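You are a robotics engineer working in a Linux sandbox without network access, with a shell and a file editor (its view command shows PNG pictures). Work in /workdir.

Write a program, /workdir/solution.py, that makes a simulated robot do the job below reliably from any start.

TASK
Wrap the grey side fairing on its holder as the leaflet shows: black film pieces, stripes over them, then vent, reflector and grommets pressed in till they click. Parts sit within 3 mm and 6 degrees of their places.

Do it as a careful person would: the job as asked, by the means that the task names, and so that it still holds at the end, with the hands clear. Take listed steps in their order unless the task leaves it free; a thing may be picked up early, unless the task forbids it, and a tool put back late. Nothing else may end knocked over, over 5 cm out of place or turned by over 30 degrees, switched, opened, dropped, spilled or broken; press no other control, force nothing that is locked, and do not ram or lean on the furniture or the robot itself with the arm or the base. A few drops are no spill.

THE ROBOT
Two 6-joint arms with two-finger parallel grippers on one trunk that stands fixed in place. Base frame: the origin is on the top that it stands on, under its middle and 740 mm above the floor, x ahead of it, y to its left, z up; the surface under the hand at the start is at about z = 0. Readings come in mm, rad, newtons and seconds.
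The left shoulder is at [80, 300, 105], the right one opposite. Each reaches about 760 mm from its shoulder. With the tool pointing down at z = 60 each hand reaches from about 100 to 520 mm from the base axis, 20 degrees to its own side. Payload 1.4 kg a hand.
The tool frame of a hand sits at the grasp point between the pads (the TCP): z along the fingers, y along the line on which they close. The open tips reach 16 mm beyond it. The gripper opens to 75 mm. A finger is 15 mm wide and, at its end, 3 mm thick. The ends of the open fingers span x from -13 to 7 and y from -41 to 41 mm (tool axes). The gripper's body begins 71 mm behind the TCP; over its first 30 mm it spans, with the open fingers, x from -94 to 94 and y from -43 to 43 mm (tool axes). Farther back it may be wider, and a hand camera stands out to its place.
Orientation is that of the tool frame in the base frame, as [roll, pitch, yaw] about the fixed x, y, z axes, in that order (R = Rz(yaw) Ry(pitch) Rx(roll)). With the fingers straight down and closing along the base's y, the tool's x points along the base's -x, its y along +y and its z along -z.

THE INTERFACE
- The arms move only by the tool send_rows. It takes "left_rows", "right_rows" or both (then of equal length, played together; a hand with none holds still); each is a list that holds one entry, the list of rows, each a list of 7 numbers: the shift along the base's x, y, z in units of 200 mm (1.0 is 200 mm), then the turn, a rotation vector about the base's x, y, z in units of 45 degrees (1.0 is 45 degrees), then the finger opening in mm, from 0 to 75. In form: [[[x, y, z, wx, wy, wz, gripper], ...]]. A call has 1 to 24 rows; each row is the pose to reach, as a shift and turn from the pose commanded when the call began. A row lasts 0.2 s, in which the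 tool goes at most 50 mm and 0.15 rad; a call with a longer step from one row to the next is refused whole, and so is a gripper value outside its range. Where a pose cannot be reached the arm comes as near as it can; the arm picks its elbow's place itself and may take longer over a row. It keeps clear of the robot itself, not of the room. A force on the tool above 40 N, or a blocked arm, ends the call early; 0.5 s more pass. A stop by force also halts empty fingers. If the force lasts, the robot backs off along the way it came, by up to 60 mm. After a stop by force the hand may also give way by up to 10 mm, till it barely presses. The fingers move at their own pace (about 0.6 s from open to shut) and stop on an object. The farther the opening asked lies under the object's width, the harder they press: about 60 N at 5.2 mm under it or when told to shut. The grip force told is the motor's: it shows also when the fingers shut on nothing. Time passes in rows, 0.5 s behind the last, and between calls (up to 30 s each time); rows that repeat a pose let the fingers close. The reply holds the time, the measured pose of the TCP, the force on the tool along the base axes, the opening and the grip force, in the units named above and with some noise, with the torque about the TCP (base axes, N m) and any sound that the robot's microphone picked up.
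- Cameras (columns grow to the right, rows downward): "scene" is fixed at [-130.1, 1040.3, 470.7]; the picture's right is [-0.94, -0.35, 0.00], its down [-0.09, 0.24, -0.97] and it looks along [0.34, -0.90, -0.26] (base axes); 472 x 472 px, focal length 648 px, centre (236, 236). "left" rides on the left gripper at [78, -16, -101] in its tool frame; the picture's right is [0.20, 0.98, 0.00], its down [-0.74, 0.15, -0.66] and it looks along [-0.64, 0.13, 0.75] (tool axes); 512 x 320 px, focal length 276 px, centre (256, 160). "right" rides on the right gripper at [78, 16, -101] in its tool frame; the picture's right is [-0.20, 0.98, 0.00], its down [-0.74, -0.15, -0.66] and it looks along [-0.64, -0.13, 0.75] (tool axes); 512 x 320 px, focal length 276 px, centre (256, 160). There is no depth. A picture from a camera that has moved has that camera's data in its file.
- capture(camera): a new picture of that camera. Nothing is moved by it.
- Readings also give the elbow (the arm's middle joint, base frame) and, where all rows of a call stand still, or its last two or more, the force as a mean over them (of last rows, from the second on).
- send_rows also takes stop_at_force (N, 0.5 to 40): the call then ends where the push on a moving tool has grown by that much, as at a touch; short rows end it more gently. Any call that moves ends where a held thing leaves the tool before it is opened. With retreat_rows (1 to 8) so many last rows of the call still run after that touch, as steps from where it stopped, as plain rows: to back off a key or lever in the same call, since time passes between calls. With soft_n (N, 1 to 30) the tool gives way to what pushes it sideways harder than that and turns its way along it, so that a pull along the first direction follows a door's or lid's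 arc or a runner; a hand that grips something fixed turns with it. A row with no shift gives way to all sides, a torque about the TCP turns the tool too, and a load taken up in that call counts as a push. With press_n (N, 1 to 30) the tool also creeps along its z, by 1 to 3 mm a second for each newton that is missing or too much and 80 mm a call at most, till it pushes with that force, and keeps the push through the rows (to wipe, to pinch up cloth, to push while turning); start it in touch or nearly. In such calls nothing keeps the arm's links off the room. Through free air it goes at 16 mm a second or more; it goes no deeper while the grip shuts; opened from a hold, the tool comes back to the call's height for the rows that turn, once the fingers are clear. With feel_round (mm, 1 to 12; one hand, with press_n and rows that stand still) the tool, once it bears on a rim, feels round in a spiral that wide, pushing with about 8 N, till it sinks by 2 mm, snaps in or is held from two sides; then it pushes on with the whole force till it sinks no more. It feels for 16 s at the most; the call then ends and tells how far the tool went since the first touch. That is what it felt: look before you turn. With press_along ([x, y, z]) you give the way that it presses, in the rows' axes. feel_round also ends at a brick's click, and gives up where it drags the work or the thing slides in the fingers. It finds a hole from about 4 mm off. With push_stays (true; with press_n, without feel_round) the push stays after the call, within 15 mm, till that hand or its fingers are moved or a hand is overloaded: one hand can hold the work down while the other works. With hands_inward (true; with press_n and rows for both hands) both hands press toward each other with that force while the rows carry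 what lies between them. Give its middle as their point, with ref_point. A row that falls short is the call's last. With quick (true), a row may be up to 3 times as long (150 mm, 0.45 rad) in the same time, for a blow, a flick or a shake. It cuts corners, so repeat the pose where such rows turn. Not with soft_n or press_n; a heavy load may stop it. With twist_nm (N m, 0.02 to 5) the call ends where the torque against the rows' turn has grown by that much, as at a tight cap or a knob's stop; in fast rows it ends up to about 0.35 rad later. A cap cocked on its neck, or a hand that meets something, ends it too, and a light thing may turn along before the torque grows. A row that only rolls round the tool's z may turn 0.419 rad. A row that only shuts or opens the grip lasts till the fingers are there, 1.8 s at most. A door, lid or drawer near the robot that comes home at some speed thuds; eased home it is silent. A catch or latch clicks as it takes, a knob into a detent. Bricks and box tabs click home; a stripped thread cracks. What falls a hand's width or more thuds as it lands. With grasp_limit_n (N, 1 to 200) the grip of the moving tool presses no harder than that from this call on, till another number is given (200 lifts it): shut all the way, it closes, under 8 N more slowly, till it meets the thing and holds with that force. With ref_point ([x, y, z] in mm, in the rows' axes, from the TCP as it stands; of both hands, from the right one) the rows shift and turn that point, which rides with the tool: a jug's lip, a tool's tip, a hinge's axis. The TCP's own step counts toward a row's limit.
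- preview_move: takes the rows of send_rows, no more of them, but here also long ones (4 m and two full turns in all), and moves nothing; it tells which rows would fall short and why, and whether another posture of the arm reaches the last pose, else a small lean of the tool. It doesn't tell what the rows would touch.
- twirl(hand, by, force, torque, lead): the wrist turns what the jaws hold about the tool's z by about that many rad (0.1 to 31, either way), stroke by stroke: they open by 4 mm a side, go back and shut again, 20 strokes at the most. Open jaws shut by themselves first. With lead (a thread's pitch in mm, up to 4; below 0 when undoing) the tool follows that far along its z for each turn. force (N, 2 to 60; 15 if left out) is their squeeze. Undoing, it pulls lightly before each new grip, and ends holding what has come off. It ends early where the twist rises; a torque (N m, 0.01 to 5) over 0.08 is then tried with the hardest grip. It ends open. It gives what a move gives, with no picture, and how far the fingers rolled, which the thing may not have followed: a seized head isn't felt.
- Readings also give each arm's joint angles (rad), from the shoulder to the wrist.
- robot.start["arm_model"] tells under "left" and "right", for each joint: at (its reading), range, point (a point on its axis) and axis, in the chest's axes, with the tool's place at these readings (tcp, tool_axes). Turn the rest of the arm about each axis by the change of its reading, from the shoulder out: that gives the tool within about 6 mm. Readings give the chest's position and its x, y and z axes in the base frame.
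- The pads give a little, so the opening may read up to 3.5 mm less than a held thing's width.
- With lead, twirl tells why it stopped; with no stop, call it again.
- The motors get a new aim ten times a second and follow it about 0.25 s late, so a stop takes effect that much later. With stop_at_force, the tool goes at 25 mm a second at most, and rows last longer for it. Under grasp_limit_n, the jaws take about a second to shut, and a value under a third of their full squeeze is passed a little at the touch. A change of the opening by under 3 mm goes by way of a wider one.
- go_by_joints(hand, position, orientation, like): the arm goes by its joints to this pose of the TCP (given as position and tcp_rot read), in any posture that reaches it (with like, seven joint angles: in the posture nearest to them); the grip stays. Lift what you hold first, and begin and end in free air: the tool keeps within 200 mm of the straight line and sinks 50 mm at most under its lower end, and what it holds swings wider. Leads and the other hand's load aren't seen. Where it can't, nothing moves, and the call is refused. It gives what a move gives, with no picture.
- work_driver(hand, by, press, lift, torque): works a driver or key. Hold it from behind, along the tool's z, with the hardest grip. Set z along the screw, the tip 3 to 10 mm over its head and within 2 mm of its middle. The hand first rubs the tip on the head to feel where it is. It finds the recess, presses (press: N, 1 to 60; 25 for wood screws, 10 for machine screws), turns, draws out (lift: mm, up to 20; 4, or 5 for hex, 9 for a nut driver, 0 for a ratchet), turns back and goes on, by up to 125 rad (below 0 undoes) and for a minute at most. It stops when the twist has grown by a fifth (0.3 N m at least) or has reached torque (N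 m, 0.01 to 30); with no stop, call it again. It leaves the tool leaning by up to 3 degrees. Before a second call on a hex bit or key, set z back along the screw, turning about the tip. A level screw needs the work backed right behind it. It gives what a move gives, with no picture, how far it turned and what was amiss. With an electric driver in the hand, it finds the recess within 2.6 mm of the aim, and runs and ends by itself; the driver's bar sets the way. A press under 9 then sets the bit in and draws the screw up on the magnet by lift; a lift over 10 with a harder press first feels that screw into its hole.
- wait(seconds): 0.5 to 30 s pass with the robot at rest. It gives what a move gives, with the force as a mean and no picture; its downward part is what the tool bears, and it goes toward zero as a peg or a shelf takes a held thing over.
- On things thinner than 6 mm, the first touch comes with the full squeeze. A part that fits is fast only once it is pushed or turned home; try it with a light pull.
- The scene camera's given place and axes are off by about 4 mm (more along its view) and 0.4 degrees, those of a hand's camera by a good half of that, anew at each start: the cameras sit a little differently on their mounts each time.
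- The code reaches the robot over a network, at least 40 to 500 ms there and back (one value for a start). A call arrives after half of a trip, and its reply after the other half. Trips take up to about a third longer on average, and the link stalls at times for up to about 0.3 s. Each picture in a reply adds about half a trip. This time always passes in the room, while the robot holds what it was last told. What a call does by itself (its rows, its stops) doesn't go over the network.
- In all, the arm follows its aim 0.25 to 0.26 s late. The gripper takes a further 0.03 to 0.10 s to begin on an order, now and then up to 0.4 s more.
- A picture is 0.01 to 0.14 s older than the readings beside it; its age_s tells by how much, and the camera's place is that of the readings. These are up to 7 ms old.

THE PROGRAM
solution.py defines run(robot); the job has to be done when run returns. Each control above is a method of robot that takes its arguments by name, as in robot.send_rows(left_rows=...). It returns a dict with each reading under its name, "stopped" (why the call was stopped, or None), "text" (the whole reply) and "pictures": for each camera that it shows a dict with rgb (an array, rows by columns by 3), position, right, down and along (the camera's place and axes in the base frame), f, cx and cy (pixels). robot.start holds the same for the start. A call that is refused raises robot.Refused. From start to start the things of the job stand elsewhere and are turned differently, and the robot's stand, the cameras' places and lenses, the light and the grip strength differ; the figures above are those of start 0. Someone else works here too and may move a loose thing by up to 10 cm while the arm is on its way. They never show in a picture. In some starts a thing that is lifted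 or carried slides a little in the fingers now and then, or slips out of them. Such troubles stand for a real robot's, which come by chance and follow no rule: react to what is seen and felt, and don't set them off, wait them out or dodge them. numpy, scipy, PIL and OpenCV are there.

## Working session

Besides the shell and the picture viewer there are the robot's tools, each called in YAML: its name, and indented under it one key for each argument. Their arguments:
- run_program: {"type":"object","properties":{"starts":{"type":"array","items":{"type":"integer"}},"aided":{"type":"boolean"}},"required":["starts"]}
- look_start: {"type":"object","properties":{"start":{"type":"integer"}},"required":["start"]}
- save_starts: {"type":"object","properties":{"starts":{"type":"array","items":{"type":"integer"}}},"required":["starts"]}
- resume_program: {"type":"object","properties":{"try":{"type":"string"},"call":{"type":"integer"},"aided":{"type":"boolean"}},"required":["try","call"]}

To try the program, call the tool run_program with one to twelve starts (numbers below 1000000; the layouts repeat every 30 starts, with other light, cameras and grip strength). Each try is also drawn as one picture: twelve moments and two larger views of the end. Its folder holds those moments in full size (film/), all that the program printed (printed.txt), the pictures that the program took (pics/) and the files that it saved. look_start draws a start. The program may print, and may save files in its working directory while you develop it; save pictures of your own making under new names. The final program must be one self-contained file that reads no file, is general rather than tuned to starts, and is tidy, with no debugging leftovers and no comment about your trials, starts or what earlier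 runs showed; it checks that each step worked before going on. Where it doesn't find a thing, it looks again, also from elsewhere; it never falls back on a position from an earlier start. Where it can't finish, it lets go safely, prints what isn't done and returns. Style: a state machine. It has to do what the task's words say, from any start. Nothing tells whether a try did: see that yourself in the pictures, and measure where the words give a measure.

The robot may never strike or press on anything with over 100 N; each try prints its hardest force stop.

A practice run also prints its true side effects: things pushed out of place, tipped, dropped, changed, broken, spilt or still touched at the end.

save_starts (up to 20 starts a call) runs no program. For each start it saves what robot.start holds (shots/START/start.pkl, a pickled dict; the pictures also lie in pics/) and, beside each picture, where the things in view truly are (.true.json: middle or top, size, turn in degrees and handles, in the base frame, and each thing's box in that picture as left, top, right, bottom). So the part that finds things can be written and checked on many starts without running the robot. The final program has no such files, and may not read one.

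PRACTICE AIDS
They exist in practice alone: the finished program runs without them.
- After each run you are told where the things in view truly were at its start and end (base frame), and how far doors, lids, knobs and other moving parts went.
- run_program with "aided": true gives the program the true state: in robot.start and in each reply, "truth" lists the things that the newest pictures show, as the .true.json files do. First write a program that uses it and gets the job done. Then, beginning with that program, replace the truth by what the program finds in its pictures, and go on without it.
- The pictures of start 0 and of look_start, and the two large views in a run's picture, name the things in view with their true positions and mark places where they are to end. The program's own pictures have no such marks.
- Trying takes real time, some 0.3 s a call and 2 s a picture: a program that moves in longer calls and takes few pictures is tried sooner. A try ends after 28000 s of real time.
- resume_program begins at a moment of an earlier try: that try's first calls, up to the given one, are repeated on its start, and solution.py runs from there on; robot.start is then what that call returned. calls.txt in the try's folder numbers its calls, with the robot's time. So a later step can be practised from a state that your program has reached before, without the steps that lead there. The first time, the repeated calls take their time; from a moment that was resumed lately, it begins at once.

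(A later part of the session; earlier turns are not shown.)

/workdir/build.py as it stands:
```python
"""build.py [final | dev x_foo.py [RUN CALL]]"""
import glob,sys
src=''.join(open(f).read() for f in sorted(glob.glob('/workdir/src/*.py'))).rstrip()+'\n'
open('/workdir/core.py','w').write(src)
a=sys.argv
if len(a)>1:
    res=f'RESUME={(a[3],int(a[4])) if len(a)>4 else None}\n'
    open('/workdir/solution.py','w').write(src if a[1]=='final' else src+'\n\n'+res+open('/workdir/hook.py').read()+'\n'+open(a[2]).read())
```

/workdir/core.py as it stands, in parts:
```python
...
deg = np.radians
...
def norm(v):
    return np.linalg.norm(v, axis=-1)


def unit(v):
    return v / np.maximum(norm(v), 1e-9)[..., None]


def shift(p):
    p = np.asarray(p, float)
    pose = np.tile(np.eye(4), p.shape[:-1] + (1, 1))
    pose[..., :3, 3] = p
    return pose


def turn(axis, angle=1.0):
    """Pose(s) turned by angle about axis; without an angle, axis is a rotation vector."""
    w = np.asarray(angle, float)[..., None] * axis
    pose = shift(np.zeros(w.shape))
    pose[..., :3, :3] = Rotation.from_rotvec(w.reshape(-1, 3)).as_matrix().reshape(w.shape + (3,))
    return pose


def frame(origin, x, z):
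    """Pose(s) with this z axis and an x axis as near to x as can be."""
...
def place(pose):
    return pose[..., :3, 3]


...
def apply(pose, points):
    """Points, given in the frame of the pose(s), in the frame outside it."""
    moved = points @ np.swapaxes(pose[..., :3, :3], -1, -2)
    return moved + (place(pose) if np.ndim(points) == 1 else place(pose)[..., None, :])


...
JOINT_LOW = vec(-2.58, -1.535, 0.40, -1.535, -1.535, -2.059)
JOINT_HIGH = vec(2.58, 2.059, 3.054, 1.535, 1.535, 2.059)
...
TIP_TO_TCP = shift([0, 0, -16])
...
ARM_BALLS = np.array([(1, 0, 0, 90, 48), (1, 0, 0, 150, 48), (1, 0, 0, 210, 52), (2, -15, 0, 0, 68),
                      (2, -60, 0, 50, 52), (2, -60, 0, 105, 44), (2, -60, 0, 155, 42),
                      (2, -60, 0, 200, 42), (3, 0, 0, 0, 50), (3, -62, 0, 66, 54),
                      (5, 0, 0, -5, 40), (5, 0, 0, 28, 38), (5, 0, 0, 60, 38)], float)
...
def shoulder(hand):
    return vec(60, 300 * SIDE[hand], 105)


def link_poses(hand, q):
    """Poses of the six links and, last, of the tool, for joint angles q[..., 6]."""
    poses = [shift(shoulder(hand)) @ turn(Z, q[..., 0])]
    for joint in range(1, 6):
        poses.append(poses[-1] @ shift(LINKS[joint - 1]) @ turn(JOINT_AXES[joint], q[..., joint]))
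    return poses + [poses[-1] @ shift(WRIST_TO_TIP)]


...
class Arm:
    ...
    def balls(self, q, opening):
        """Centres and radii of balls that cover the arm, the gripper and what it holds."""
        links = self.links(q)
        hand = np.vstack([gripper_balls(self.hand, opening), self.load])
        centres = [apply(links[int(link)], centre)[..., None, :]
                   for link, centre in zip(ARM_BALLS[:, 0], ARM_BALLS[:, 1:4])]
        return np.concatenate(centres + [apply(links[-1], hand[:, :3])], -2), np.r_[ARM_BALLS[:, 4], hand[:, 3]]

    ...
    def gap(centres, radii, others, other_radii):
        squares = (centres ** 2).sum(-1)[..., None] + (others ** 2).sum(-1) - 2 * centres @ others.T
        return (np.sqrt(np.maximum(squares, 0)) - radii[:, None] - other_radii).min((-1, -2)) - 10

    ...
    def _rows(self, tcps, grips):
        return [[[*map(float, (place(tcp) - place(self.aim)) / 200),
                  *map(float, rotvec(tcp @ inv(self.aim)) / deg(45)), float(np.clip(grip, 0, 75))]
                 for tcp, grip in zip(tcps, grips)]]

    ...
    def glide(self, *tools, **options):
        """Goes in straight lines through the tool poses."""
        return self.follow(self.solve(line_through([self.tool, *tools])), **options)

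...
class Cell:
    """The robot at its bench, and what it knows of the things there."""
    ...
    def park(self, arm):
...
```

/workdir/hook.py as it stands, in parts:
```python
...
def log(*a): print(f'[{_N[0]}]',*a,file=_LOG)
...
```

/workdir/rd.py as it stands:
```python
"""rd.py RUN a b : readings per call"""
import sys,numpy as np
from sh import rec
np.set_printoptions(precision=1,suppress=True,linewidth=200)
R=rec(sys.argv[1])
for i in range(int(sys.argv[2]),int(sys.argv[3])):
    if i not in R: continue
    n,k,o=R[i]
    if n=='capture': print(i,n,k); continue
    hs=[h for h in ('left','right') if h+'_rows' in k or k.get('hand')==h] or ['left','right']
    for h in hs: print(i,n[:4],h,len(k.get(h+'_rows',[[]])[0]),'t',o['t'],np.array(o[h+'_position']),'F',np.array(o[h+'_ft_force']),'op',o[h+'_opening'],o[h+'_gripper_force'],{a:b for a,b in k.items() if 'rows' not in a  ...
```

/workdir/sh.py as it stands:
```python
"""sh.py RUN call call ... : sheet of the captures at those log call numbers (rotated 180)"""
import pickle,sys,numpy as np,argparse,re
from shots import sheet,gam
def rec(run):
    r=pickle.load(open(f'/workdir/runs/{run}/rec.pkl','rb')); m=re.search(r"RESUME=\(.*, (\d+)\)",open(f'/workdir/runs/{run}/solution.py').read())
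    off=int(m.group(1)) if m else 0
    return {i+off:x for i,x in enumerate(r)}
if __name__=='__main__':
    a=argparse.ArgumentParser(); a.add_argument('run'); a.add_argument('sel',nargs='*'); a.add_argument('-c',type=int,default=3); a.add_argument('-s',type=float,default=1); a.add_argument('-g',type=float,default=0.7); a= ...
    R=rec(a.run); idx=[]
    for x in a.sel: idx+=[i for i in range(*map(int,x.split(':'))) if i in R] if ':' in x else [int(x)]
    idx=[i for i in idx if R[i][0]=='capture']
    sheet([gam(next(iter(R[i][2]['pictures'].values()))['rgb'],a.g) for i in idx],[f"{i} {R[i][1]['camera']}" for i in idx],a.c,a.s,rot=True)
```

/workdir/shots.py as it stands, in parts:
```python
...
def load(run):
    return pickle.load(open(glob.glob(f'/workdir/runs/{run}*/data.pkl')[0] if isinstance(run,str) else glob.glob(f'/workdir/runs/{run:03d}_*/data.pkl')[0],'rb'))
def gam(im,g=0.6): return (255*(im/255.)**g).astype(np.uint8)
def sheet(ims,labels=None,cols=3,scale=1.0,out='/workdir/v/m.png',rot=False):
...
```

run_program:
  starts: [3,0,9,8,21,23]

```text
start 3: the program ran to its end; ended at 168 s after 72 calls; force stops 1, the hardest at 40 N; side effects: wp front is still touched; picture: runs/029_start3/film.png
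truly, at the start (base frame, mm): long black film piece middle [434.0, -257.0, 70.0], turned 180.0 degrees; teal vinyl stripe middle [402.0, -413.0, 70.0], turned 180.0 degrees; tapered black film piece middle [429.0, 196.0, 70.0], turned 0.0 degrees; red vinyl stripe middle [391.0, 354.0, 70.0], turned 0.0 degrees; pointed black film piece middle [390.0, 277.0, 70.0], turned 0.0 degrees; short black film piece middle [380.0, -337.0, 70.0], turned 180.0 degrees; black vent grille middle [193.0, 224.0, 10.0], turned 10.0 degrees; orange reflector middle [343.0, 241.0, 10.0], turned 175.0 degrees; rubber grommet middle [345.0, 146.0, 9.0], turned 39.0 degrees; rubber grommet middle [547.0, 66.0, 9.0], turned -1.0 degrees; rubber grommet middle [481.0, -183.0, 16.0], turned -51.0 degrees; liner block middle [459.0, 270.0, 35.0], turned -90.0 degrees; liner block middle [459.0, -330.0, 35.0], turned -90.0 degrees; orange felt squeegee middle [237.0, -358.0, 5.0], turned -59.0 degrees; stepped side panel middle [394.0, -520.0, 64.0], turned -90.0 degrees; grey side fairing middle [318.0, -41.0, 27.0], turned -90.0 degrees
truly, at the end (base frame, mm): long black film piece middle [291.0, -14.0, 47.0], turned -100.0 degrees; teal vinyl stripe middle [402.0, -413.0, 70.0], turned 180.0 degrees; tapered black film piece middle [429.0, 196.0, 70.0], turned 0.0 degrees; red vinyl stripe middle [391.0, 354.0, 70.0], turned 0.0 degrees; pointed black film piece middle [390.0, 277.0, 70.0], turned 0.0 degrees; short black film piece middle [381.0, -337.0, 70.0], turned 180.0 degrees; orange reflector middle [343.0, 241.0, 10.0], turned 175.0 degrees; rubber grommet middle [345.0, 146.0, 9.0], turned 39.0 degrees; rubber grommet middle [547.0, 66.0, 9.0], turned -1.0 degrees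; rubber grommet middle [481.0, -183.0, 16.0], turned -51.0 degrees; grey side fairing middle [317.0, -42.0, 27.0], turned -90.0 degrees; fittings board middle [481.0, -31.0, 8.0], turned -95.0 degrees; orange felt squeegee middle [237.0, -358.0, 5.0], turned -59.0 degrees; liner block middle [459.0, -330.0, 35.0], turned -90.0 degrees; liner block middle [459.0, 270.0, 35.0], turned -90.0 degrees; side fairing leaflet middle [671.0, -7.0, 133.0], turned -90.0 degrees
DEV CRASH

start 0: the program ran to its end; ended at 134 s after 62 calls; force stops 0; side effects: wp front is still touched; picture: runs/029_start0/film.png
truly, at the start (base frame, mm): long black film piece middle [366.0, -440.0, 70.0], turned -175.0 degrees; teal vinyl stripe middle [350.0, -600.0, 70.0], turned -175.0 degrees; tapered black film piece middle [260.0, 109.0, 70.0], turned -12.0 degrees; red vinyl stripe middle [256.0, 271.0, 70.0], turned -12.0 degrees; pointed black film piece middle [242.0, 194.0, 70.0], turned -12.0 degrees; short black film piece middle [321.0, -525.0, 70.0], turned -175.0 degrees; black vent grille middle [477.0, -164.0, 10.0], turned -94.0 degrees; rubber grommet middle [488.0, -302.0, 9.0], turned -144.0 degrees; rubber grommet middle [378.0, -189.0, 9.0], turned 175.0 degrees; liner block middle [305.0, 174.0, 35.0], turned -102.0 degrees; orange felt squeegee middle [95.0, -416.0, 5.0], turned -88.0 degrees; liner block middle [399.0, -511.0, 35.0], turned -85.0 degrees; stepped side panel middle [344.0, -670.0, 64.0], turned -90.0 degrees; stepped side panel middle [344.0, -715.0, 64.0], turned -90.0 degrees; slotted rack middle [335.0, -715.0, 9.0], turned -90.0 degrees; teal header sign middle [335.0, -760.0, 40.0], turned 0.0 degrees
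truly, at the end (base frame, mm): long black film piece middle [236.0, -134.0, 65.0], turned -105.0 degrees; tapered black film piece middle [260.0, 109.0, 70.0], turned -12.0 degrees; red vinyl stripe middle [256.0, 271.0, 70.0], turned -12.0 degrees; pointed black film piece middle [242.0, 194.0, 70.0], turned -12.0 degrees; black vent grille middle [477.0, -164.0, 10.0], turned -94.0 degrees; orange reflector middle [436.0, -359.0, 10.0], turned -151.0 degrees; rubber grommet middle [488.0, -302.0, 9.0], turned -144.0 degrees; rubber grommet middle [378.0, -189.0, 9.0], turned 175.0 degrees; rubber grommet middle [444.0, 72.0, 9.0], turned 175.0 degrees; grey side fairing middle [268.0, -191.0, 27.0], turned -90.0 degrees; fittings board middle [425.0, -180.0, 8.0], turned -90.0 degrees; orange felt squeegee middle [95.0, -416.0, 5.0], turned -88.0 degrees; liner block middle [305.0, 174.0, 35.0], turned -102.0 degrees; smoked windscreen middle [355.0, 655.0, 28.0], turned -90.0 degrees; liner block middle [401.0, -511.0, 35.0], turned -86.0 degrees; side fairing leaflet middle [619.0, -180.0, 133.0], turned -90.0 degrees
DEV CRASH

start 9: the program ran to its end; ended at 159 s after 84 calls; force stops 0; side effects: wp front is still touched; picture: runs/029_start9/film.png
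truly, at the start (base frame, mm): long black film piece middle [429.0, -144.0, 70.0], turned 176.0 degrees; teal vinyl stripe middle [386.0, -298.0, 70.0], turned 176.0 degrees; tapered black film piece middle [403.0, 302.0, 70.0], turned 32.0 degrees; pointed black film piece middle [331.0, 358.0, 70.0], turned 32.0 degrees; short black film piece middle [371.0, -221.0, 70.0], turned 176.0 degrees; black vent grille middle [540.0, 67.0, 10.0], turned 95.0 degrees; orange reflector middle [427.0, 137.0, 10.0], turned 176.0 degrees; rubber grommet middle [534.0, -70.0, 9.0], turned 76.0 degrees; rubber grommet middle [425.0, 20.0, 9.0], turned -143.0 degrees; rubber grommet middle [315.0, -187.0, 9.0], turned -143.0 degrees; liner block middle [392.0, 385.0, 35.0], turned -58.0 degrees; liner block middle [448.0, -218.0, 35.0], turned -94.0 degrees; stepped side panel middle [394.0, -420.0, 64.0], turned -90.0 degrees; stepped side panel middle [394.0, -465.0, 64.0], turned -90.0 degrees; slotted rack middle [385.0, -465.0, 9.0], turned -90.0 degrees; teal header sign middle [385.0, -510.0, 40.0], turned 0.0 degrees
truly, at the end (base frame, mm): long black film piece middle [283.0, 73.0, 41.0], turned -90.0 degrees; teal vinyl stripe middle [385.0, -296.0, 70.0], turned 175.0 degrees; tapered black film piece middle [403.0, 302.0, 70.0], turned 32.0 degrees; red vinyl stripe middle [290.0, 421.0, 70.0], turned 32.0 degrees; pointed black film piece middle [331.0, 358.0, 70.0], turned 32.0 degrees; short black film piece middle [371.0, -219.0, 70.0], turned 175.0 degrees; black vent grille middle [540.0, 67.0, 10.0], turned 95.0 degrees; rubber grommet middle [534.0, -70.0, 9.0], turned 76.0 degrees; rubber grommet middle [425.0, 20.0, 9.0], turned -143.0 degrees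; rubber grommet middle [315.0, -187.0, 9.0], turned -143.0 degrees; grey side fairing middle [318.0, 58.0, 27.0], turned -90.0 degrees; orange felt squeegee middle [166.0, -169.0, 5.0], turned -57.0 degrees; fittings board middle [475.0, 70.0, 8.0], turned -90.0 degrees; liner block middle [449.0, -217.0, 35.0], turned -95.0 degrees; liner block middle [392.0, 385.0, 35.0], turned -58.0 degrees; side fairing leaflet middle [669.0, 70.0, 133.0], turned -90.0 degrees
DEV CRASH

start 8: the program ran to its end; ended at 154 s after 71 calls; force stops 0; side effects: wp front is still touched; picture: runs/029_start8/film.png
truly, at the start (base frame, mm): long black film piece middle [435.0, -303.0, 70.0], turned 174.0 degrees; teal vinyl stripe middle [386.0, -456.0, 70.0], turned 174.0 degrees; tapered black film piece middle [458.0, 176.0, 70.0], turned 3.0 degrees; red vinyl stripe middle [412.0, 335.0, 70.0], turned 3.0 degrees; pointed black film piece middle [414.0, 258.0, 70.0], turned 3.0 degrees; short black film piece middle [375.0, -378.0, 70.0], turned 174.0 degrees; black vent grille middle [227.0, 146.0, 10.0], turned 43.0 degrees; orange reflector middle [538.0, 67.0, 10.0], turned 32.0 degrees; rubber grommet middle [263.0, -359.0, 18.0], turned 33.0 degrees; rubber grommet middle [273.0, -411.0, 13.0], turned -47.0 degrees; rubber grommet middle [556.0, -523.0, 9.0], turned 159.0 degrees; liner block middle [484.0, 255.0, 35.0], turned -87.0 degrees; orange felt squeegee middle [241.0, -377.0, 5.0], turned -98.0 degrees; stepped side panel middle [394.0, -570.0, 64.0], turned -90.0 degrees; slotted rack middle [385.0, -615.0, 9.0], turned -90.0 degrees; stepped side panel middle [394.0, -615.0, 64.0], turned -90.0 degrees
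truly, at the end (base frame, mm): long black film piece middle [296.0, -61.0, 47.0], turned -99.0 degrees; teal vinyl stripe middle [388.0, -455.0, 70.0], turned 173.0 degrees; tapered black film piece middle [458.0, 176.0, 70.0], turned 3.0 degrees; red vinyl stripe middle [412.0, 335.0, 70.0], turned 3.0 degrees; pointed black film piece middle [414.0, 258.0, 70.0], turned 3.0 degrees; short black film piece middle [379.0, -377.0, 70.0], turned 173.0 degrees; black vent grille middle [227.0, 146.0, 10.0], turned 43.0 degrees; orange reflector middle [538.0, 67.0, 10.0], turned 32.0 degrees; rubber grommet middle [556.0, -523.0, 9.0], turned 159.0 degrees; grey side fairing middle [317.0, -92.0, 27.0], turned -90.0 degrees; fittings board middle [475.0, -80.0, 8.0], turned -90.0 degrees; orange felt squeegee middle [241.0, -377.0, 5.0], turned -98.0 degrees; liner block middle [455.0, -379.0, 35.0], turned -97.0 degrees; liner block middle [484.0, 255.0, 35.0], turned -87.0 degrees; side fairing leaflet middle [669.0, -80.0, 133.0], turned -90.0 degrees; stepped side panel middle [394.0, -570.0, 64.0], turned -90.0 degrees
DEV CRASH

start 21: the program ran to its end; ended at 165 s after 70 calls; force stops 0; side effects: wp front is still touched; picture: runs/029_start21/film.png
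truly, at the start (base frame, mm): long black film piece middle [426.0, -327.0, 70.0], turned -177.0 degrees; teal vinyl stripe middle [401.0, -485.0, 70.0], turned -177.0 degrees; tapered black film piece middle [406.0, 197.0, 70.0], turned 32.0 degrees; red vinyl stripe middle [292.0, 314.0, 70.0], turned 32.0 degrees; pointed black film piece middle [333.0, 252.0, 70.0], turned 32.0 degrees; short black film piece middle [376.0, -410.0, 70.0], turned -177.0 degrees; black vent grille middle [475.0, 15.0, 19.0], turned -90.0 degrees; orange reflector middle [435.0, -135.0, 10.0], turned 35.0 degrees; rubber grommet middle [540.0, -255.0, 9.0], turned 16.0 degrees; rubber grommet middle [218.0, -362.0, 18.0], turned -104.0 degrees; rubber grommet middle [536.0, -126.0, 9.0], turned -61.0 degrees; liner block middle [394.0, 279.0, 35.0], turned -58.0 degrees; orange felt squeegee middle [183.0, -357.0, 5.0], turned -52.0 degrees; stepped side panel middle [394.0, -570.0, 64.0], turned -90.0 degrees; slotted rack middle [385.0, -615.0, 9.0], turned -90.0 degrees; stepped side panel middle [394.0, -615.0, 64.0], turned -90.0 degrees
truly, at the end (base frame, mm): long black film piece middle [290.0, -66.0, 43.0], turned -98.0 degrees; teal vinyl stripe middle [401.0, -486.0, 70.0], turned -177.0 degrees; tapered black film piece middle [406.0, 197.0, 70.0], turned 32.0 degrees; red vinyl stripe middle [292.0, 314.0, 70.0], turned 32.0 degrees; pointed black film piece middle [333.0, 252.0, 70.0], turned 32.0 degrees; short black film piece middle [376.0, -410.0, 70.0], turned -177.0 degrees; black vent grille middle [475.0, 15.0, 19.0], turned -90.0 degrees; orange reflector middle [435.0, -135.0, 10.0], turned 35.0 degrees; rubber grommet middle [540.0, -255.0, 9.0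], turned 16.0 degrees; rubber grommet middle [218.0, -362.0, 18.0], turned -104.0 degrees; rubber grommet middle [536.0, -126.0, 9.0], turned -61.0 degrees; grey side fairing middle [317.0, -92.0, 27.0], turned -90.0 degrees; fittings board middle [475.0, -80.0, 8.0], turned -90.0 degrees; orange felt squeegee middle [183.0, -357.0, 5.0], turned -52.0 degrees; liner block middle [455.0, -399.0, 35.0], turned -87.0 degrees; liner block middle [394.0, 279.0, 35.0], turned -58.0 degrees
DEV CRASH

start 23: the program ran to its end; ended at 154 s after 85 calls; force stops 0; side effects: wp front is still touched; picture: runs/029_start23/film.png
truly, at the start (base frame, mm): long black film piece middle [434.0, -357.0, 70.0], turned 180.0 degrees; teal vinyl stripe middle [402.0, -514.0, 70.0], turned -180.0 degrees; tapered black film piece middle [329.0, 133.0, 70.0], turned -14.0 degrees; red vinyl stripe middle [332.0, 295.0, 70.0], turned -14.0 degrees; pointed black film piece middle [316.0, 218.0, 70.0], turned -14.0 degrees; short black film piece middle [380.0, -438.0, 70.0], turned -180.0 degrees; black vent grille middle [175.0, 14.0, 10.0], turned 165.0 degrees; orange reflector middle [536.0, -166.0, 10.0], turned 109.0 degrees; rubber grommet middle [256.0, -311.0, 9.0], turned 175.0 degrees; rubber grommet middle [484.0, -292.0, 9.0], turned 30.0 degrees; rubber grommet middle [429.0, -563.0, 9.0], turned -79.0 degrees; liner block middle [377.0, 197.0, 35.0], turned -104.0 degrees; orange felt squeegee middle [152.0, -404.0, 5.0], turned -109.0 degrees; stepped side panel middle [394.0, -620.0, 64.0], turned -90.0 degrees; slotted rack middle [385.0, -665.0, 9.0], turned -90.0 degrees; stepped side panel middle [394.0, -665.0, 64.0], turned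 -90.0 degrees
truly, at the end (base frame, mm): long black film piece middle [280.0, -127.0, 42.0], turned -92.0 degrees; teal vinyl stripe middle [402.0, -514.0, 70.0], turned 180.0 degrees; tapered black film piece middle [329.0, 133.0, 70.0], turned -14.0 degrees; red vinyl stripe middle [332.0, 295.0, 70.0], turned -14.0 degrees; pointed black film piece middle [316.0, 218.0, 70.0], turned -14.0 degrees; short black film piece middle [381.0, -437.0, 70.0], turned 180.0 degrees; black vent grille middle [175.0, 14.0, 10.0], turned 165.0 degrees; orange reflector middle [536.0, -166.0, 10.0], turned 109.0 degrees; rubber grommet middle [256.0, -311.0, 9.0], turned 175.0 degrees; rubber grommet middle [484.0, -292.0, 9.0], turned 30.0 degrees; rubber grommet middle [429.0, -563.0, 9.0], turned -79.0 degrees; grey side fairing middle [317.0, -142.0, 27.0], turned -90.0 degrees; fittings board middle [475.0, -130.0, 8.0], turned -90.0 degrees; orange felt squeegee middle [152.0, -404.0, 5.0], turned -109.0 degrees; liner block middle [459.0, -430.0, 35.0], turned -90.0 degrees; liner block middle [377.0, 197.0, 35.0], turned -104.0 degrees
DEV CRASH
```

```bash
cd /workdir; cat > lg.sh <<'E'
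#!/bin/bash
# lg.sh RUN from-call [pattern to drop]
awk -v a=${2:-0} '/^\[[0-9]+\]/{n=substr($1,2)+0} n>=a' runs/$1/log.txt | grep -v -E "${3:- fit }|^  File|^    |STATE (next|begin)|^$|cpu" | cut -c1-${W:-170}
E
chmod +x lg.sh; for s in 3 0 9 8 21 23; do echo "== $s"; ./lg.sh 029_start$s 50 " fit |STATE (app|peel|lay)"; done
```

```text
== 3
[52] plan long film edge 1 pitch [35. 40. 40. 40. 40. 40. 35.] axis [ 0.82  0.   -0.57] x [0. 1. 0.]
[57]   ! send_rows ['right_rows'] stops so far: 1, the hardest at 40 N | stopped in row 1 (right hand): the force on the tool passed its limit at 40 N (the readings are f
[58]   ! send_rows ['right_rows'] stops so far: 1, the hardest at 40 N
[58] lag right [ 1.25 -0.26  2.44]
[59]   ! send_rows ['right_rows'] stops so far: 1, the hardest at 40 N
[60]   ! send_rows ['right_rows'] stops so far: 1, the hardest at 40 N
[62]   ! send_rows ['right_rows'] stops so far: 1, the hardest at 40 N
[63]   ! send_rows ['right_rows'] stops so far: 1, the hardest at 40 N
[64]   ! send_rows ['right_rows'] stops so far: 1, the hardest at 40 N
[64] STATE align long film t 154.8
[65]   ! send_rows ['left_rows'] stops so far: 1, the hardest at 40 N
[66] measure False [13.  0.  0.] misfit 13.00 holder [16.07 -1.04 13.78] lag [-2.18  0.3  -2.87]
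[67]   ! send_rows ['left_rows'] stops so far: 1, the hardest at 40 N
[68] measure False [13.  0.  0.] misfit 13.00 holder [16.13 -0.95 13.94] lag [-2.24  0.21 -3.03]
[69]   ! send_rows ['left_rows'] stops so far: 1, the hardest at 40 N
[70] measure False [13.  0.  0.] misfit 13.00 holder [16.13 -0.95 13.94] lag [-2.24  0.21 -3.03]
[71]   ! send_rows ['left_rows'] stops so far: 1, the hardest at 40 N
[72] measure False [13.  0.  0.] misfit 13.00 holder [16.13 -0.92 13.84] lag [-2.23  0.18 -2.93]
[72] Traceback (most recent call last):
<run_path>.Trouble: the long film is not to be seen on the fairing
== 0
[52] plan long film edge 1 pitch [35. 30. 40. 40. 40. 50. 35.] axis [ 0.81  0.17 -0.56] x [-0.14  0.98  0.1 ]
[57] lag right [0. 0. 0.]
[62]   ! send_rows ['right_rows'] right hand out of reach, approached as far as the arm can: row 17 (row 17: the arm would meet the robot's body; short by 9.0 mm and 0.01
[62] Traceback (most recent call last):
<run_path>.Trouble: the long film was not laid down
== 9
[50] plan long film edge -1 pitch [35. 40. 40. 40. 40. 40. 35.] axis [ 0.77  0.34 -0.54] x [-0.28  0.94  0.2 ]
[56] lag right [ 0.15 -0.57 -1.14]
[62] STATE align long film t 137.3
[64] measure True [17.45 -5.43  1.05] misfit 18.97 holder [17.98 -2.06 14.14] lag [-3.9   1.48 -3.36]
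[66] measure True [10.46 -4.01 -0.17] misfit 11.32 holder [10.71  0.23 13.8 ] lag [-4.3   3.48 -3.15]
[68] measure True [ 9.25 -3.51  0.03] misfit 9.92 holder [ 9.23  0.74 13.3 ] lag [-3.09  3.01 -3.  ]
[70] measure True [ 8.13 -3.17 -0.19] misfit 8.86 holder [ 8.16  1.2  12.76] lag [-2.23  2.5  -1.88]
[72] measure True [ 6.44 -1.7  -0.43] misfit 6.91 holder [ 6.22  2.77 10.48] lag [-0.56  0.57 -0.41]
[74] measure True [ 4.86 -1.49  0.41] misfit 5.35 holder [ 3.76  2.74 13.02] lag [-3.7   1.67 -2.13]
[76] measure True [ 4.87 -1.39  0.47] misfit 5.37 holder [ 3.55  2.9  13.81] lag [-3.72  1.24 -2.93]
[78] measure True [ 4.96 -1.39  0.59] misfit 5.54 holder [ 3.56  3.07 14.36] lag [-4.7   2.81 -4.55]
[80] measure True [ 4.87 -1.5   0.51] misfit 5.44 holder [ 3.82  3.19 15.64] lag [-4.89  2.44 -4.73]
[82] measure True [ 4.69 -1.14 -0.07] misfit 4.86 holder [ 3.08  4.07 13.23] lag [-3.32  0.68 -2.34]
[84] measure True [ 1.3  -1.74 -0.26] misfit 2.49 holder [ 0.67  2.8  12.35] lag [-2.06  2.78 -1.44]
[84] Traceback (most recent call last):
<run_path>.Trouble: the long film does not come to its place
== 8
[51] plan long film edge 1 pitch [35. 40. 40. 40. 40. 40. 35.] axis [ 0.82  0.   -0.57] x [0. 1. 0.]
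[57] lag right [-0.32  0.13 -0.37]
[63] STATE align long film t 142.8
[65] measure False [13.  0.  0.] misfit 13.00 holder [14.76 -0.81 11.37] lag [-1.56 -0.06 -1.74]
[67] measure False [13.  0.  0.] misfit 13.00 holder [14.76 -0.77 11.27] lag [-1.57  0.   -1.68]
[69] measure False [13.  0.  0.] misfit 13.00 holder [14.66 -0.77 11.27] lag [-1.45 -0.05 -1.63]
[71] measure False [13.  0.  0.] misfit 13.00 holder [14.66 -0.74 11.18] lag [-1.45  0.01 -1.57]
[71] Traceback (most recent call last):
<run_path>.Trouble: the long film is not to be seen on the fairing
== 21
[50] plan long film edge 1 pitch [35. 40. 40. 40. 40. 40. 35.] axis [ 0.82  0.   -0.57] x [0. 1. 0.]
[56] lag right [-1.53 -0.22 -3.68]
[62] STATE align long film t 151.0
[64] measure False [13.  0.  0.] misfit 13.00 holder [13.08 -1.37  8.67] lag [0.   0.6  0.38]
[66] measure False [13.  0.  0.] misfit 13.00 holder [13.08 -1.47  8.64] lag [0.01 0.62 0.38]
[68] measure False [13.  0.  0.] misfit 13.00 holder [12.98 -1.47  8.65] lag [0.1  0.61 0.37]
[70] measure False [13.  0.  0.] misfit 13.00 holder [12.98 -1.47  8.65] lag [0.1  0.61 0.37]
[70] Traceback (most recent call last):
<run_path>.Trouble: the long film is not to be seen on the fairing
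== 23
[51] plan long film edge 1 pitch [35. 40. 40. 40. 40. 40. 35.] axis [ 0.82  0.   -0.57] x [0. 1. 0.]
[57] lag right [-0.92  0.71 -0.79]
[63] STATE align long film t 128.2
[65] measure True [10.54 -0.65  0.49] misfit 10.78 holder [12.74 -1.71  9.28] lag [0.08 0.66 0.37]
[67] measure True [10.4  -0.66  0.62] misfit 10.71 holder [12.97 -0.87 13.04] lag [-5.08  0.03 -3.27]
[69] measure True [10.39 -0.68  0.58] misfit 10.67 holder [12.99 -0.58 13.2 ] lag [-4.56  1.41 -2.62]
[71] measure True [10.6  -1.08  0.51] misfit 10.90 holder [11.98  0.27 13.76] lag [-3.45  1.27 -3.24]
[73] measure True [10.07 -0.67 -0.32] misfit 10.20 holder [11.26  1.51 13.5 ] lag [-3.87  1.61 -3.02]
[75] measure True [10.26 -0.74 -0.47] misfit 10.45 holder [10.62  1.47 11.97] lag [-4.12  0.09 -1.74]
[77] measure True [ 6.39  0.19 -0.95] misfit 6.82 holder [ 7.32  1.82 10.03] lag [-1.94  0.28 -0.85]
[79] measure True [ 1.73 -0.75 -0.25] misfit 2.08 holder [ 2.64  0.09 11.11] lag [-1.75  0.44 -1.37]
[81] measure True [ 1.96 -0.15 -0.22] misfit 2.06 holder [ 1.96  0.22 10.66] lag [-0.27  0.31 -0.41]
[83] measure True [ 2.07 -0.22 -0.09] misfit 2.12 holder [ 1.73  0.47 11.51] lag [-1.04  1.02 -1.67]
[85] measure True [ 2.06 -0.47  0.13] misfit 2.19 holder [ 1.58  0.34 12.51] lag [-0.65  0.1  -1.37]
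[85] Traceback (most recent call last):
<run_path>.Trouble: the long film does not come to its place
```

```bash
cd /workdir; python3 rd.py 029_start3 53 60; grep "out of reach" runs/029_start0/log.txt | cut -c1-330; python3 rd.py 029_start0 59 63; python3 - <<'E'
from sh import *
ims=[];lab=[]
for r,calls in (('029_start3',[54,60,66]),('029_start8',[53,59,65]),('029_start23',[53,59,65])):
    R=rec(r)
    for c in calls:
        c=min((i for i in R if R[i][0]=='capture'),key=lambda i:abs(i-c)); ims.append(gam(next(iter(R[c][2]['pictures'].values()))['rgb'],0.6)); lab.append(f'{r} {c}')
sheet(ims,lab,3,1,rot=True)
E
```

```text
53 send right 17 t 121.1 [ 332.8 -256.6  106.3] F [ 1.4 -0.2  0.2] op 43.9 0.1 {} 
54 capture {'camera': 'right'}
55 send right 6 t 123.4 [ 357.4 -256.7   86.7] F [ 0.4 -1.  -0.8] op 43.9 0.1 {} 
56 send right 3 t 124.8 [ 358.9 -257.    88.7] F [-0.7  0.1 -0.6] op 43.9 0.0 {} 
57 send right 2 t 125.8 [ 360.9 -257.4   93.6] F [-1.8  0.4  0. ] op 0.2 55.1 {} stopped in row 1 (right hand): the force on the tool passed its limit at 40 N (the readings are from after the stop); the commanded pose is now the measured one
58 send right 23 t 131.2 [ 373.4 -269.9  110. ] F [-0.4  3.   0. ] op 1.4 54.7 {} 
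59 send right 24 t 136.8 [ 438.3 -297.7  208.8] F [-0.4  1.6 -1.4] op 0.2 55.6 {} 
[62]   ! send_rows ['right_rows'] right hand out of reach, approached as far as the arm can: row 17 (row 17: the arm would meet the robot's body; short by 9.0 mm and 0.017 rad)
59 send right 19 t 125.4 [ 396.  -470.7  242.9] F [ 0.8 -0.6 -0.8] op 0.0 55.0 {} 
60 capture {'camera': 'right'}
61 send right 21 t 130.4 [ 176.7 -139.1  199.4] F [ 0.  -0.4 -0.4] op 0.0 55.1 {} 
62 send right 24 t 134.4 [ 213.3 -205.2  100.6] F [0.3 0.2 1.1] op 0.0 54.6 {} 
```

View /workdir/v/m.png

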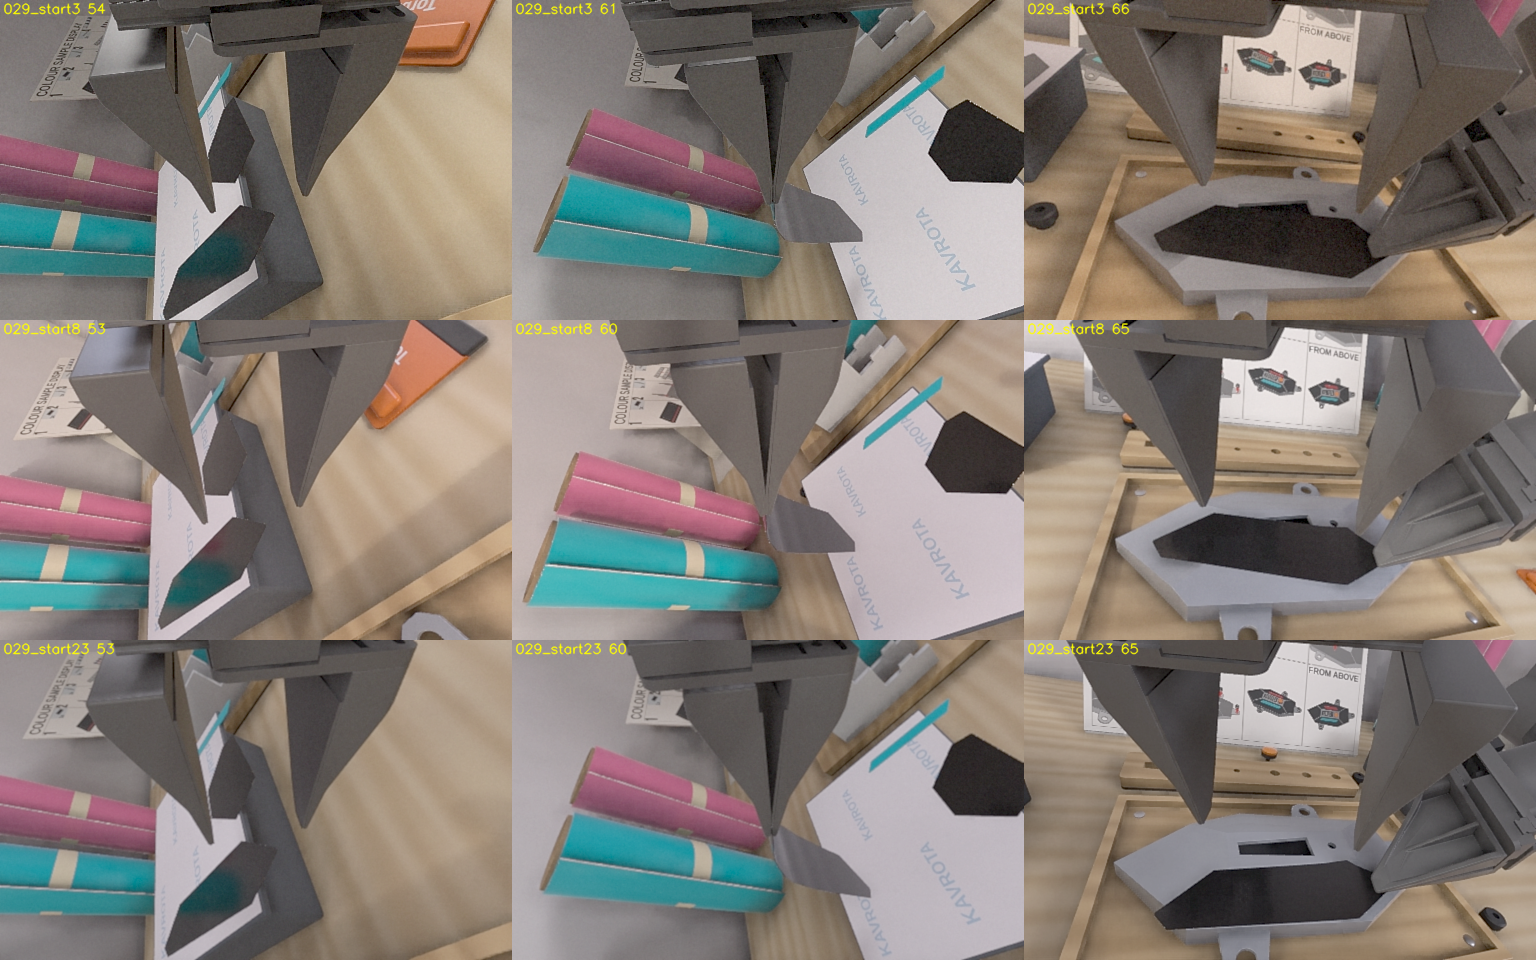

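```bash
cd /workdir; cat > x_prev.py <<'E'
@dev
def run(robot):
    c=Cell(robot); a=c.arms['right']; c.bench.solids={'bench':c.bench.solids['bench']}
    for arm in c.arms.values():
        up = shift(75 * Z) @ arm.tool; outward = unit(np.cross(Z, place(up) - shoulder(arm.hand)))
        arm.glide(frame(place(up), up[:3, 0], apply(turn(outward, deg(-20)), -Z)))
    c.park(c.arms['left']); c.park(a)
    rng=np.random.default_rng(0); out=[]
    def own(q):
        centres,radii=a.balls(q,0); wrist=slice(len(ARM_BALLS)-4,None)
        trunk=np.concatenate([centres[:,:3],np.tile(shoulder(a.hand)-25*Z,(len(q),1,1))],1)
        return (norm(centres[:,wrist,None]-trunk[:,None]).min(-1)-radii[wrist]-55).min(-1),(centres[...,2]-radii).min(-1),a.gap(centres,radii,*a.other.balls(a.other.q,75))
    Q=rng.uniform(JOINT_LOW+.03,JOINT_HIGH-.03,(40000,6)); Q[:,0]=rng.uniform(-1.2,1.6,len(Q))
    T=link_poses('right',Q)[-1]; Q=Q[(T[:,2,3]<300)&(T[:,2,2]<0.1)&(T[:,0,3]>80)]
    o,z,g=own(Q); 
    for name,sel,n in (('own',(o>-25)&(o<50)&(z>5)&(g>80),260),('other',(o>60)&(z>5)&(g>-30)&(g<40),200)):
      for q in Q[sel][:n]:
        path=a.q+np.linspace(0,1,13)[1:,None]*(q-a.q)
        tcps=link_poses('right',path)[-1]@TIP_TO_TCP
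        try: r=robot.preview_move(right_rows=a._rows(tcps,[0]*12))['text']
        except Exception as e: r='ERR '+str(e)
        out.append((name,path,a.other.q,r))
    _pk.dump(out,open('prev.pkl','wb'))
E
python3 build.py dev x_prev.py
```

```text
(no output)
```

run_program:
  starts: [3]

```text
start 3: the program did not end by itself; ended at 6 s after 4 calls; force stops 0; side effects: none; picture: runs/030_start3/film.png
truly, at the start (base frame, mm): long black film piece middle [434.0, -257.0, 70.0], turned 180.0 degrees; teal vinyl stripe middle [402.0, -413.0, 70.0], turned 180.0 degrees; tapered black film piece middle [429.0, 196.0, 70.0], turned 0.0 degrees; red vinyl stripe middle [391.0, 354.0, 70.0], turned 0.0 degrees; pointed black film piece middle [390.0, 277.0, 70.0], turned 0.0 degrees; short black film piece middle [380.0, -337.0, 70.0], turned 180.0 degrees; black vent grille middle [193.0, 224.0, 10.0], turned 10.0 degrees; orange reflector middle [343.0, 241.0, 10.0], turned 175.0 degrees; rubber grommet middle [345.0, 146.0, 9.0], turned 39.0 degrees; rubber grommet middle [547.0, 66.0, 9.0], turned -1.0 degrees; rubber grommet middle [481.0, -183.0, 16.0], turned -51.0 degrees; liner block middle [459.0, 270.0, 35.0], turned -90.0 degrees; liner block middle [459.0, -330.0, 35.0], turned -90.0 degrees; orange felt squeegee middle [237.0, -358.0, 5.0], turned -59.0 degrees; stepped side panel middle [394.0, -520.0, 64.0], turned -90.0 degrees; grey side fairing middle [318.0, -41.0, 27.0], turned -90.0 degrees
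truly, at the end (base frame, mm): long black film piece middle [434.0, -257.0, 70.0], turned 180.0 degrees; teal vinyl stripe middle [402.0, -413.0, 70.0], turned 180.0 degrees; tapered black film piece middle [429.0, 196.0, 70.0], turned 0.0 degrees; red vinyl stripe middle [391.0, 354.0, 70.0], turned 0.0 degrees; pointed black film piece middle [390.0, 277.0, 70.0], turned 0.0 degrees; short black film piece middle [380.0, -337.0, 70.0], turned 180.0 degrees; black vent grille middle [193.0, 224.0, 10.0], turned 10.0 degrees; orange reflector middle [343.0, 241.0, 10.0], turned 175.0 degrees; rubber grommet middle [345.0, 146.0, 9.0], turned 39.0 degrees; rubber grommet middle [547.0, 66.0, 9.0], turned -1.0 degrees; rubber grommet middle [481.0, -183.0, 16.0], turned -51.0 degrees; orange felt squeegee middle [237.0, -358.0, 5.0], turned -59.0 degrees; liner block middle [459.0, -330.0, 35.0], turned -90.0 degrees; stepped side panel middle [394.0, -520.0, 64.0], turned -90.0 degrees; liner block middle [459.0, 270.0, 35.0], turned -90.0 degrees; stepped side panel middle [394.0, -565.0, 64.0], turned -90.0 degrees
```

```bash
cd /workdir; cat runs/030_start3/log.txt | tail -5; python3 -c "
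import pickle,collections
o=pickle.load(open('runs/030_start3/prev.pkl','rb')); print(collections.Counter((x[0],'body' in x[3]) for x in o))
for x in o[:5]+o[-3:]: print(x[0],x[3][:420].replace('\n',' | '))"
```

```text
Traceback (most recent call last):
  File "<string>", line 3, in <module>
    o=pickle.load(open('runs/030_start3/prev.pkl','rb')); print(collections.Counter((x[0],'body' in x[3]) for x in o))
                  ~~~~^^^^^^^^^^^^^^^^^^^^^^^^^^^^^^^^^
FileNotFoundError: [Errno 2] No such file or directory: 'runs/030_start3/prev.pkl'
```

```bash
cd /workdir; ls; wc -l src/*.py
```

```text
__pycache__
ba0.py
ba1.pkl
ba1.py
blk.py
build.py
cal3.py
cnt
core.py
fake.py
fg.py
fing.py
fing2.py
gm.py
hook.py
k0.py
kin1.py
lg.sh
lib.py
mont.py
pics
plan.npy
plan.py
rd.py
replay.py
runs
scene.py
sh.py
shots
shots.py
solution.py
src
start0
t1.py
t_plan.py
tl.py
v
vis.py
x_all.py
x_peel.py
x_prev.py
x_stick.py
x_survey.py
zs.py
  143 src/a_head.py
   87 src/b_arm.py
  232 src/c_see.py
   94 src/d_things.py
  379 src/e_robot.py
   84 src/f_find.py
  104 src/g_cell.py
  272 src/h_film.py
   33 src/j_job.py
 1428 total
```

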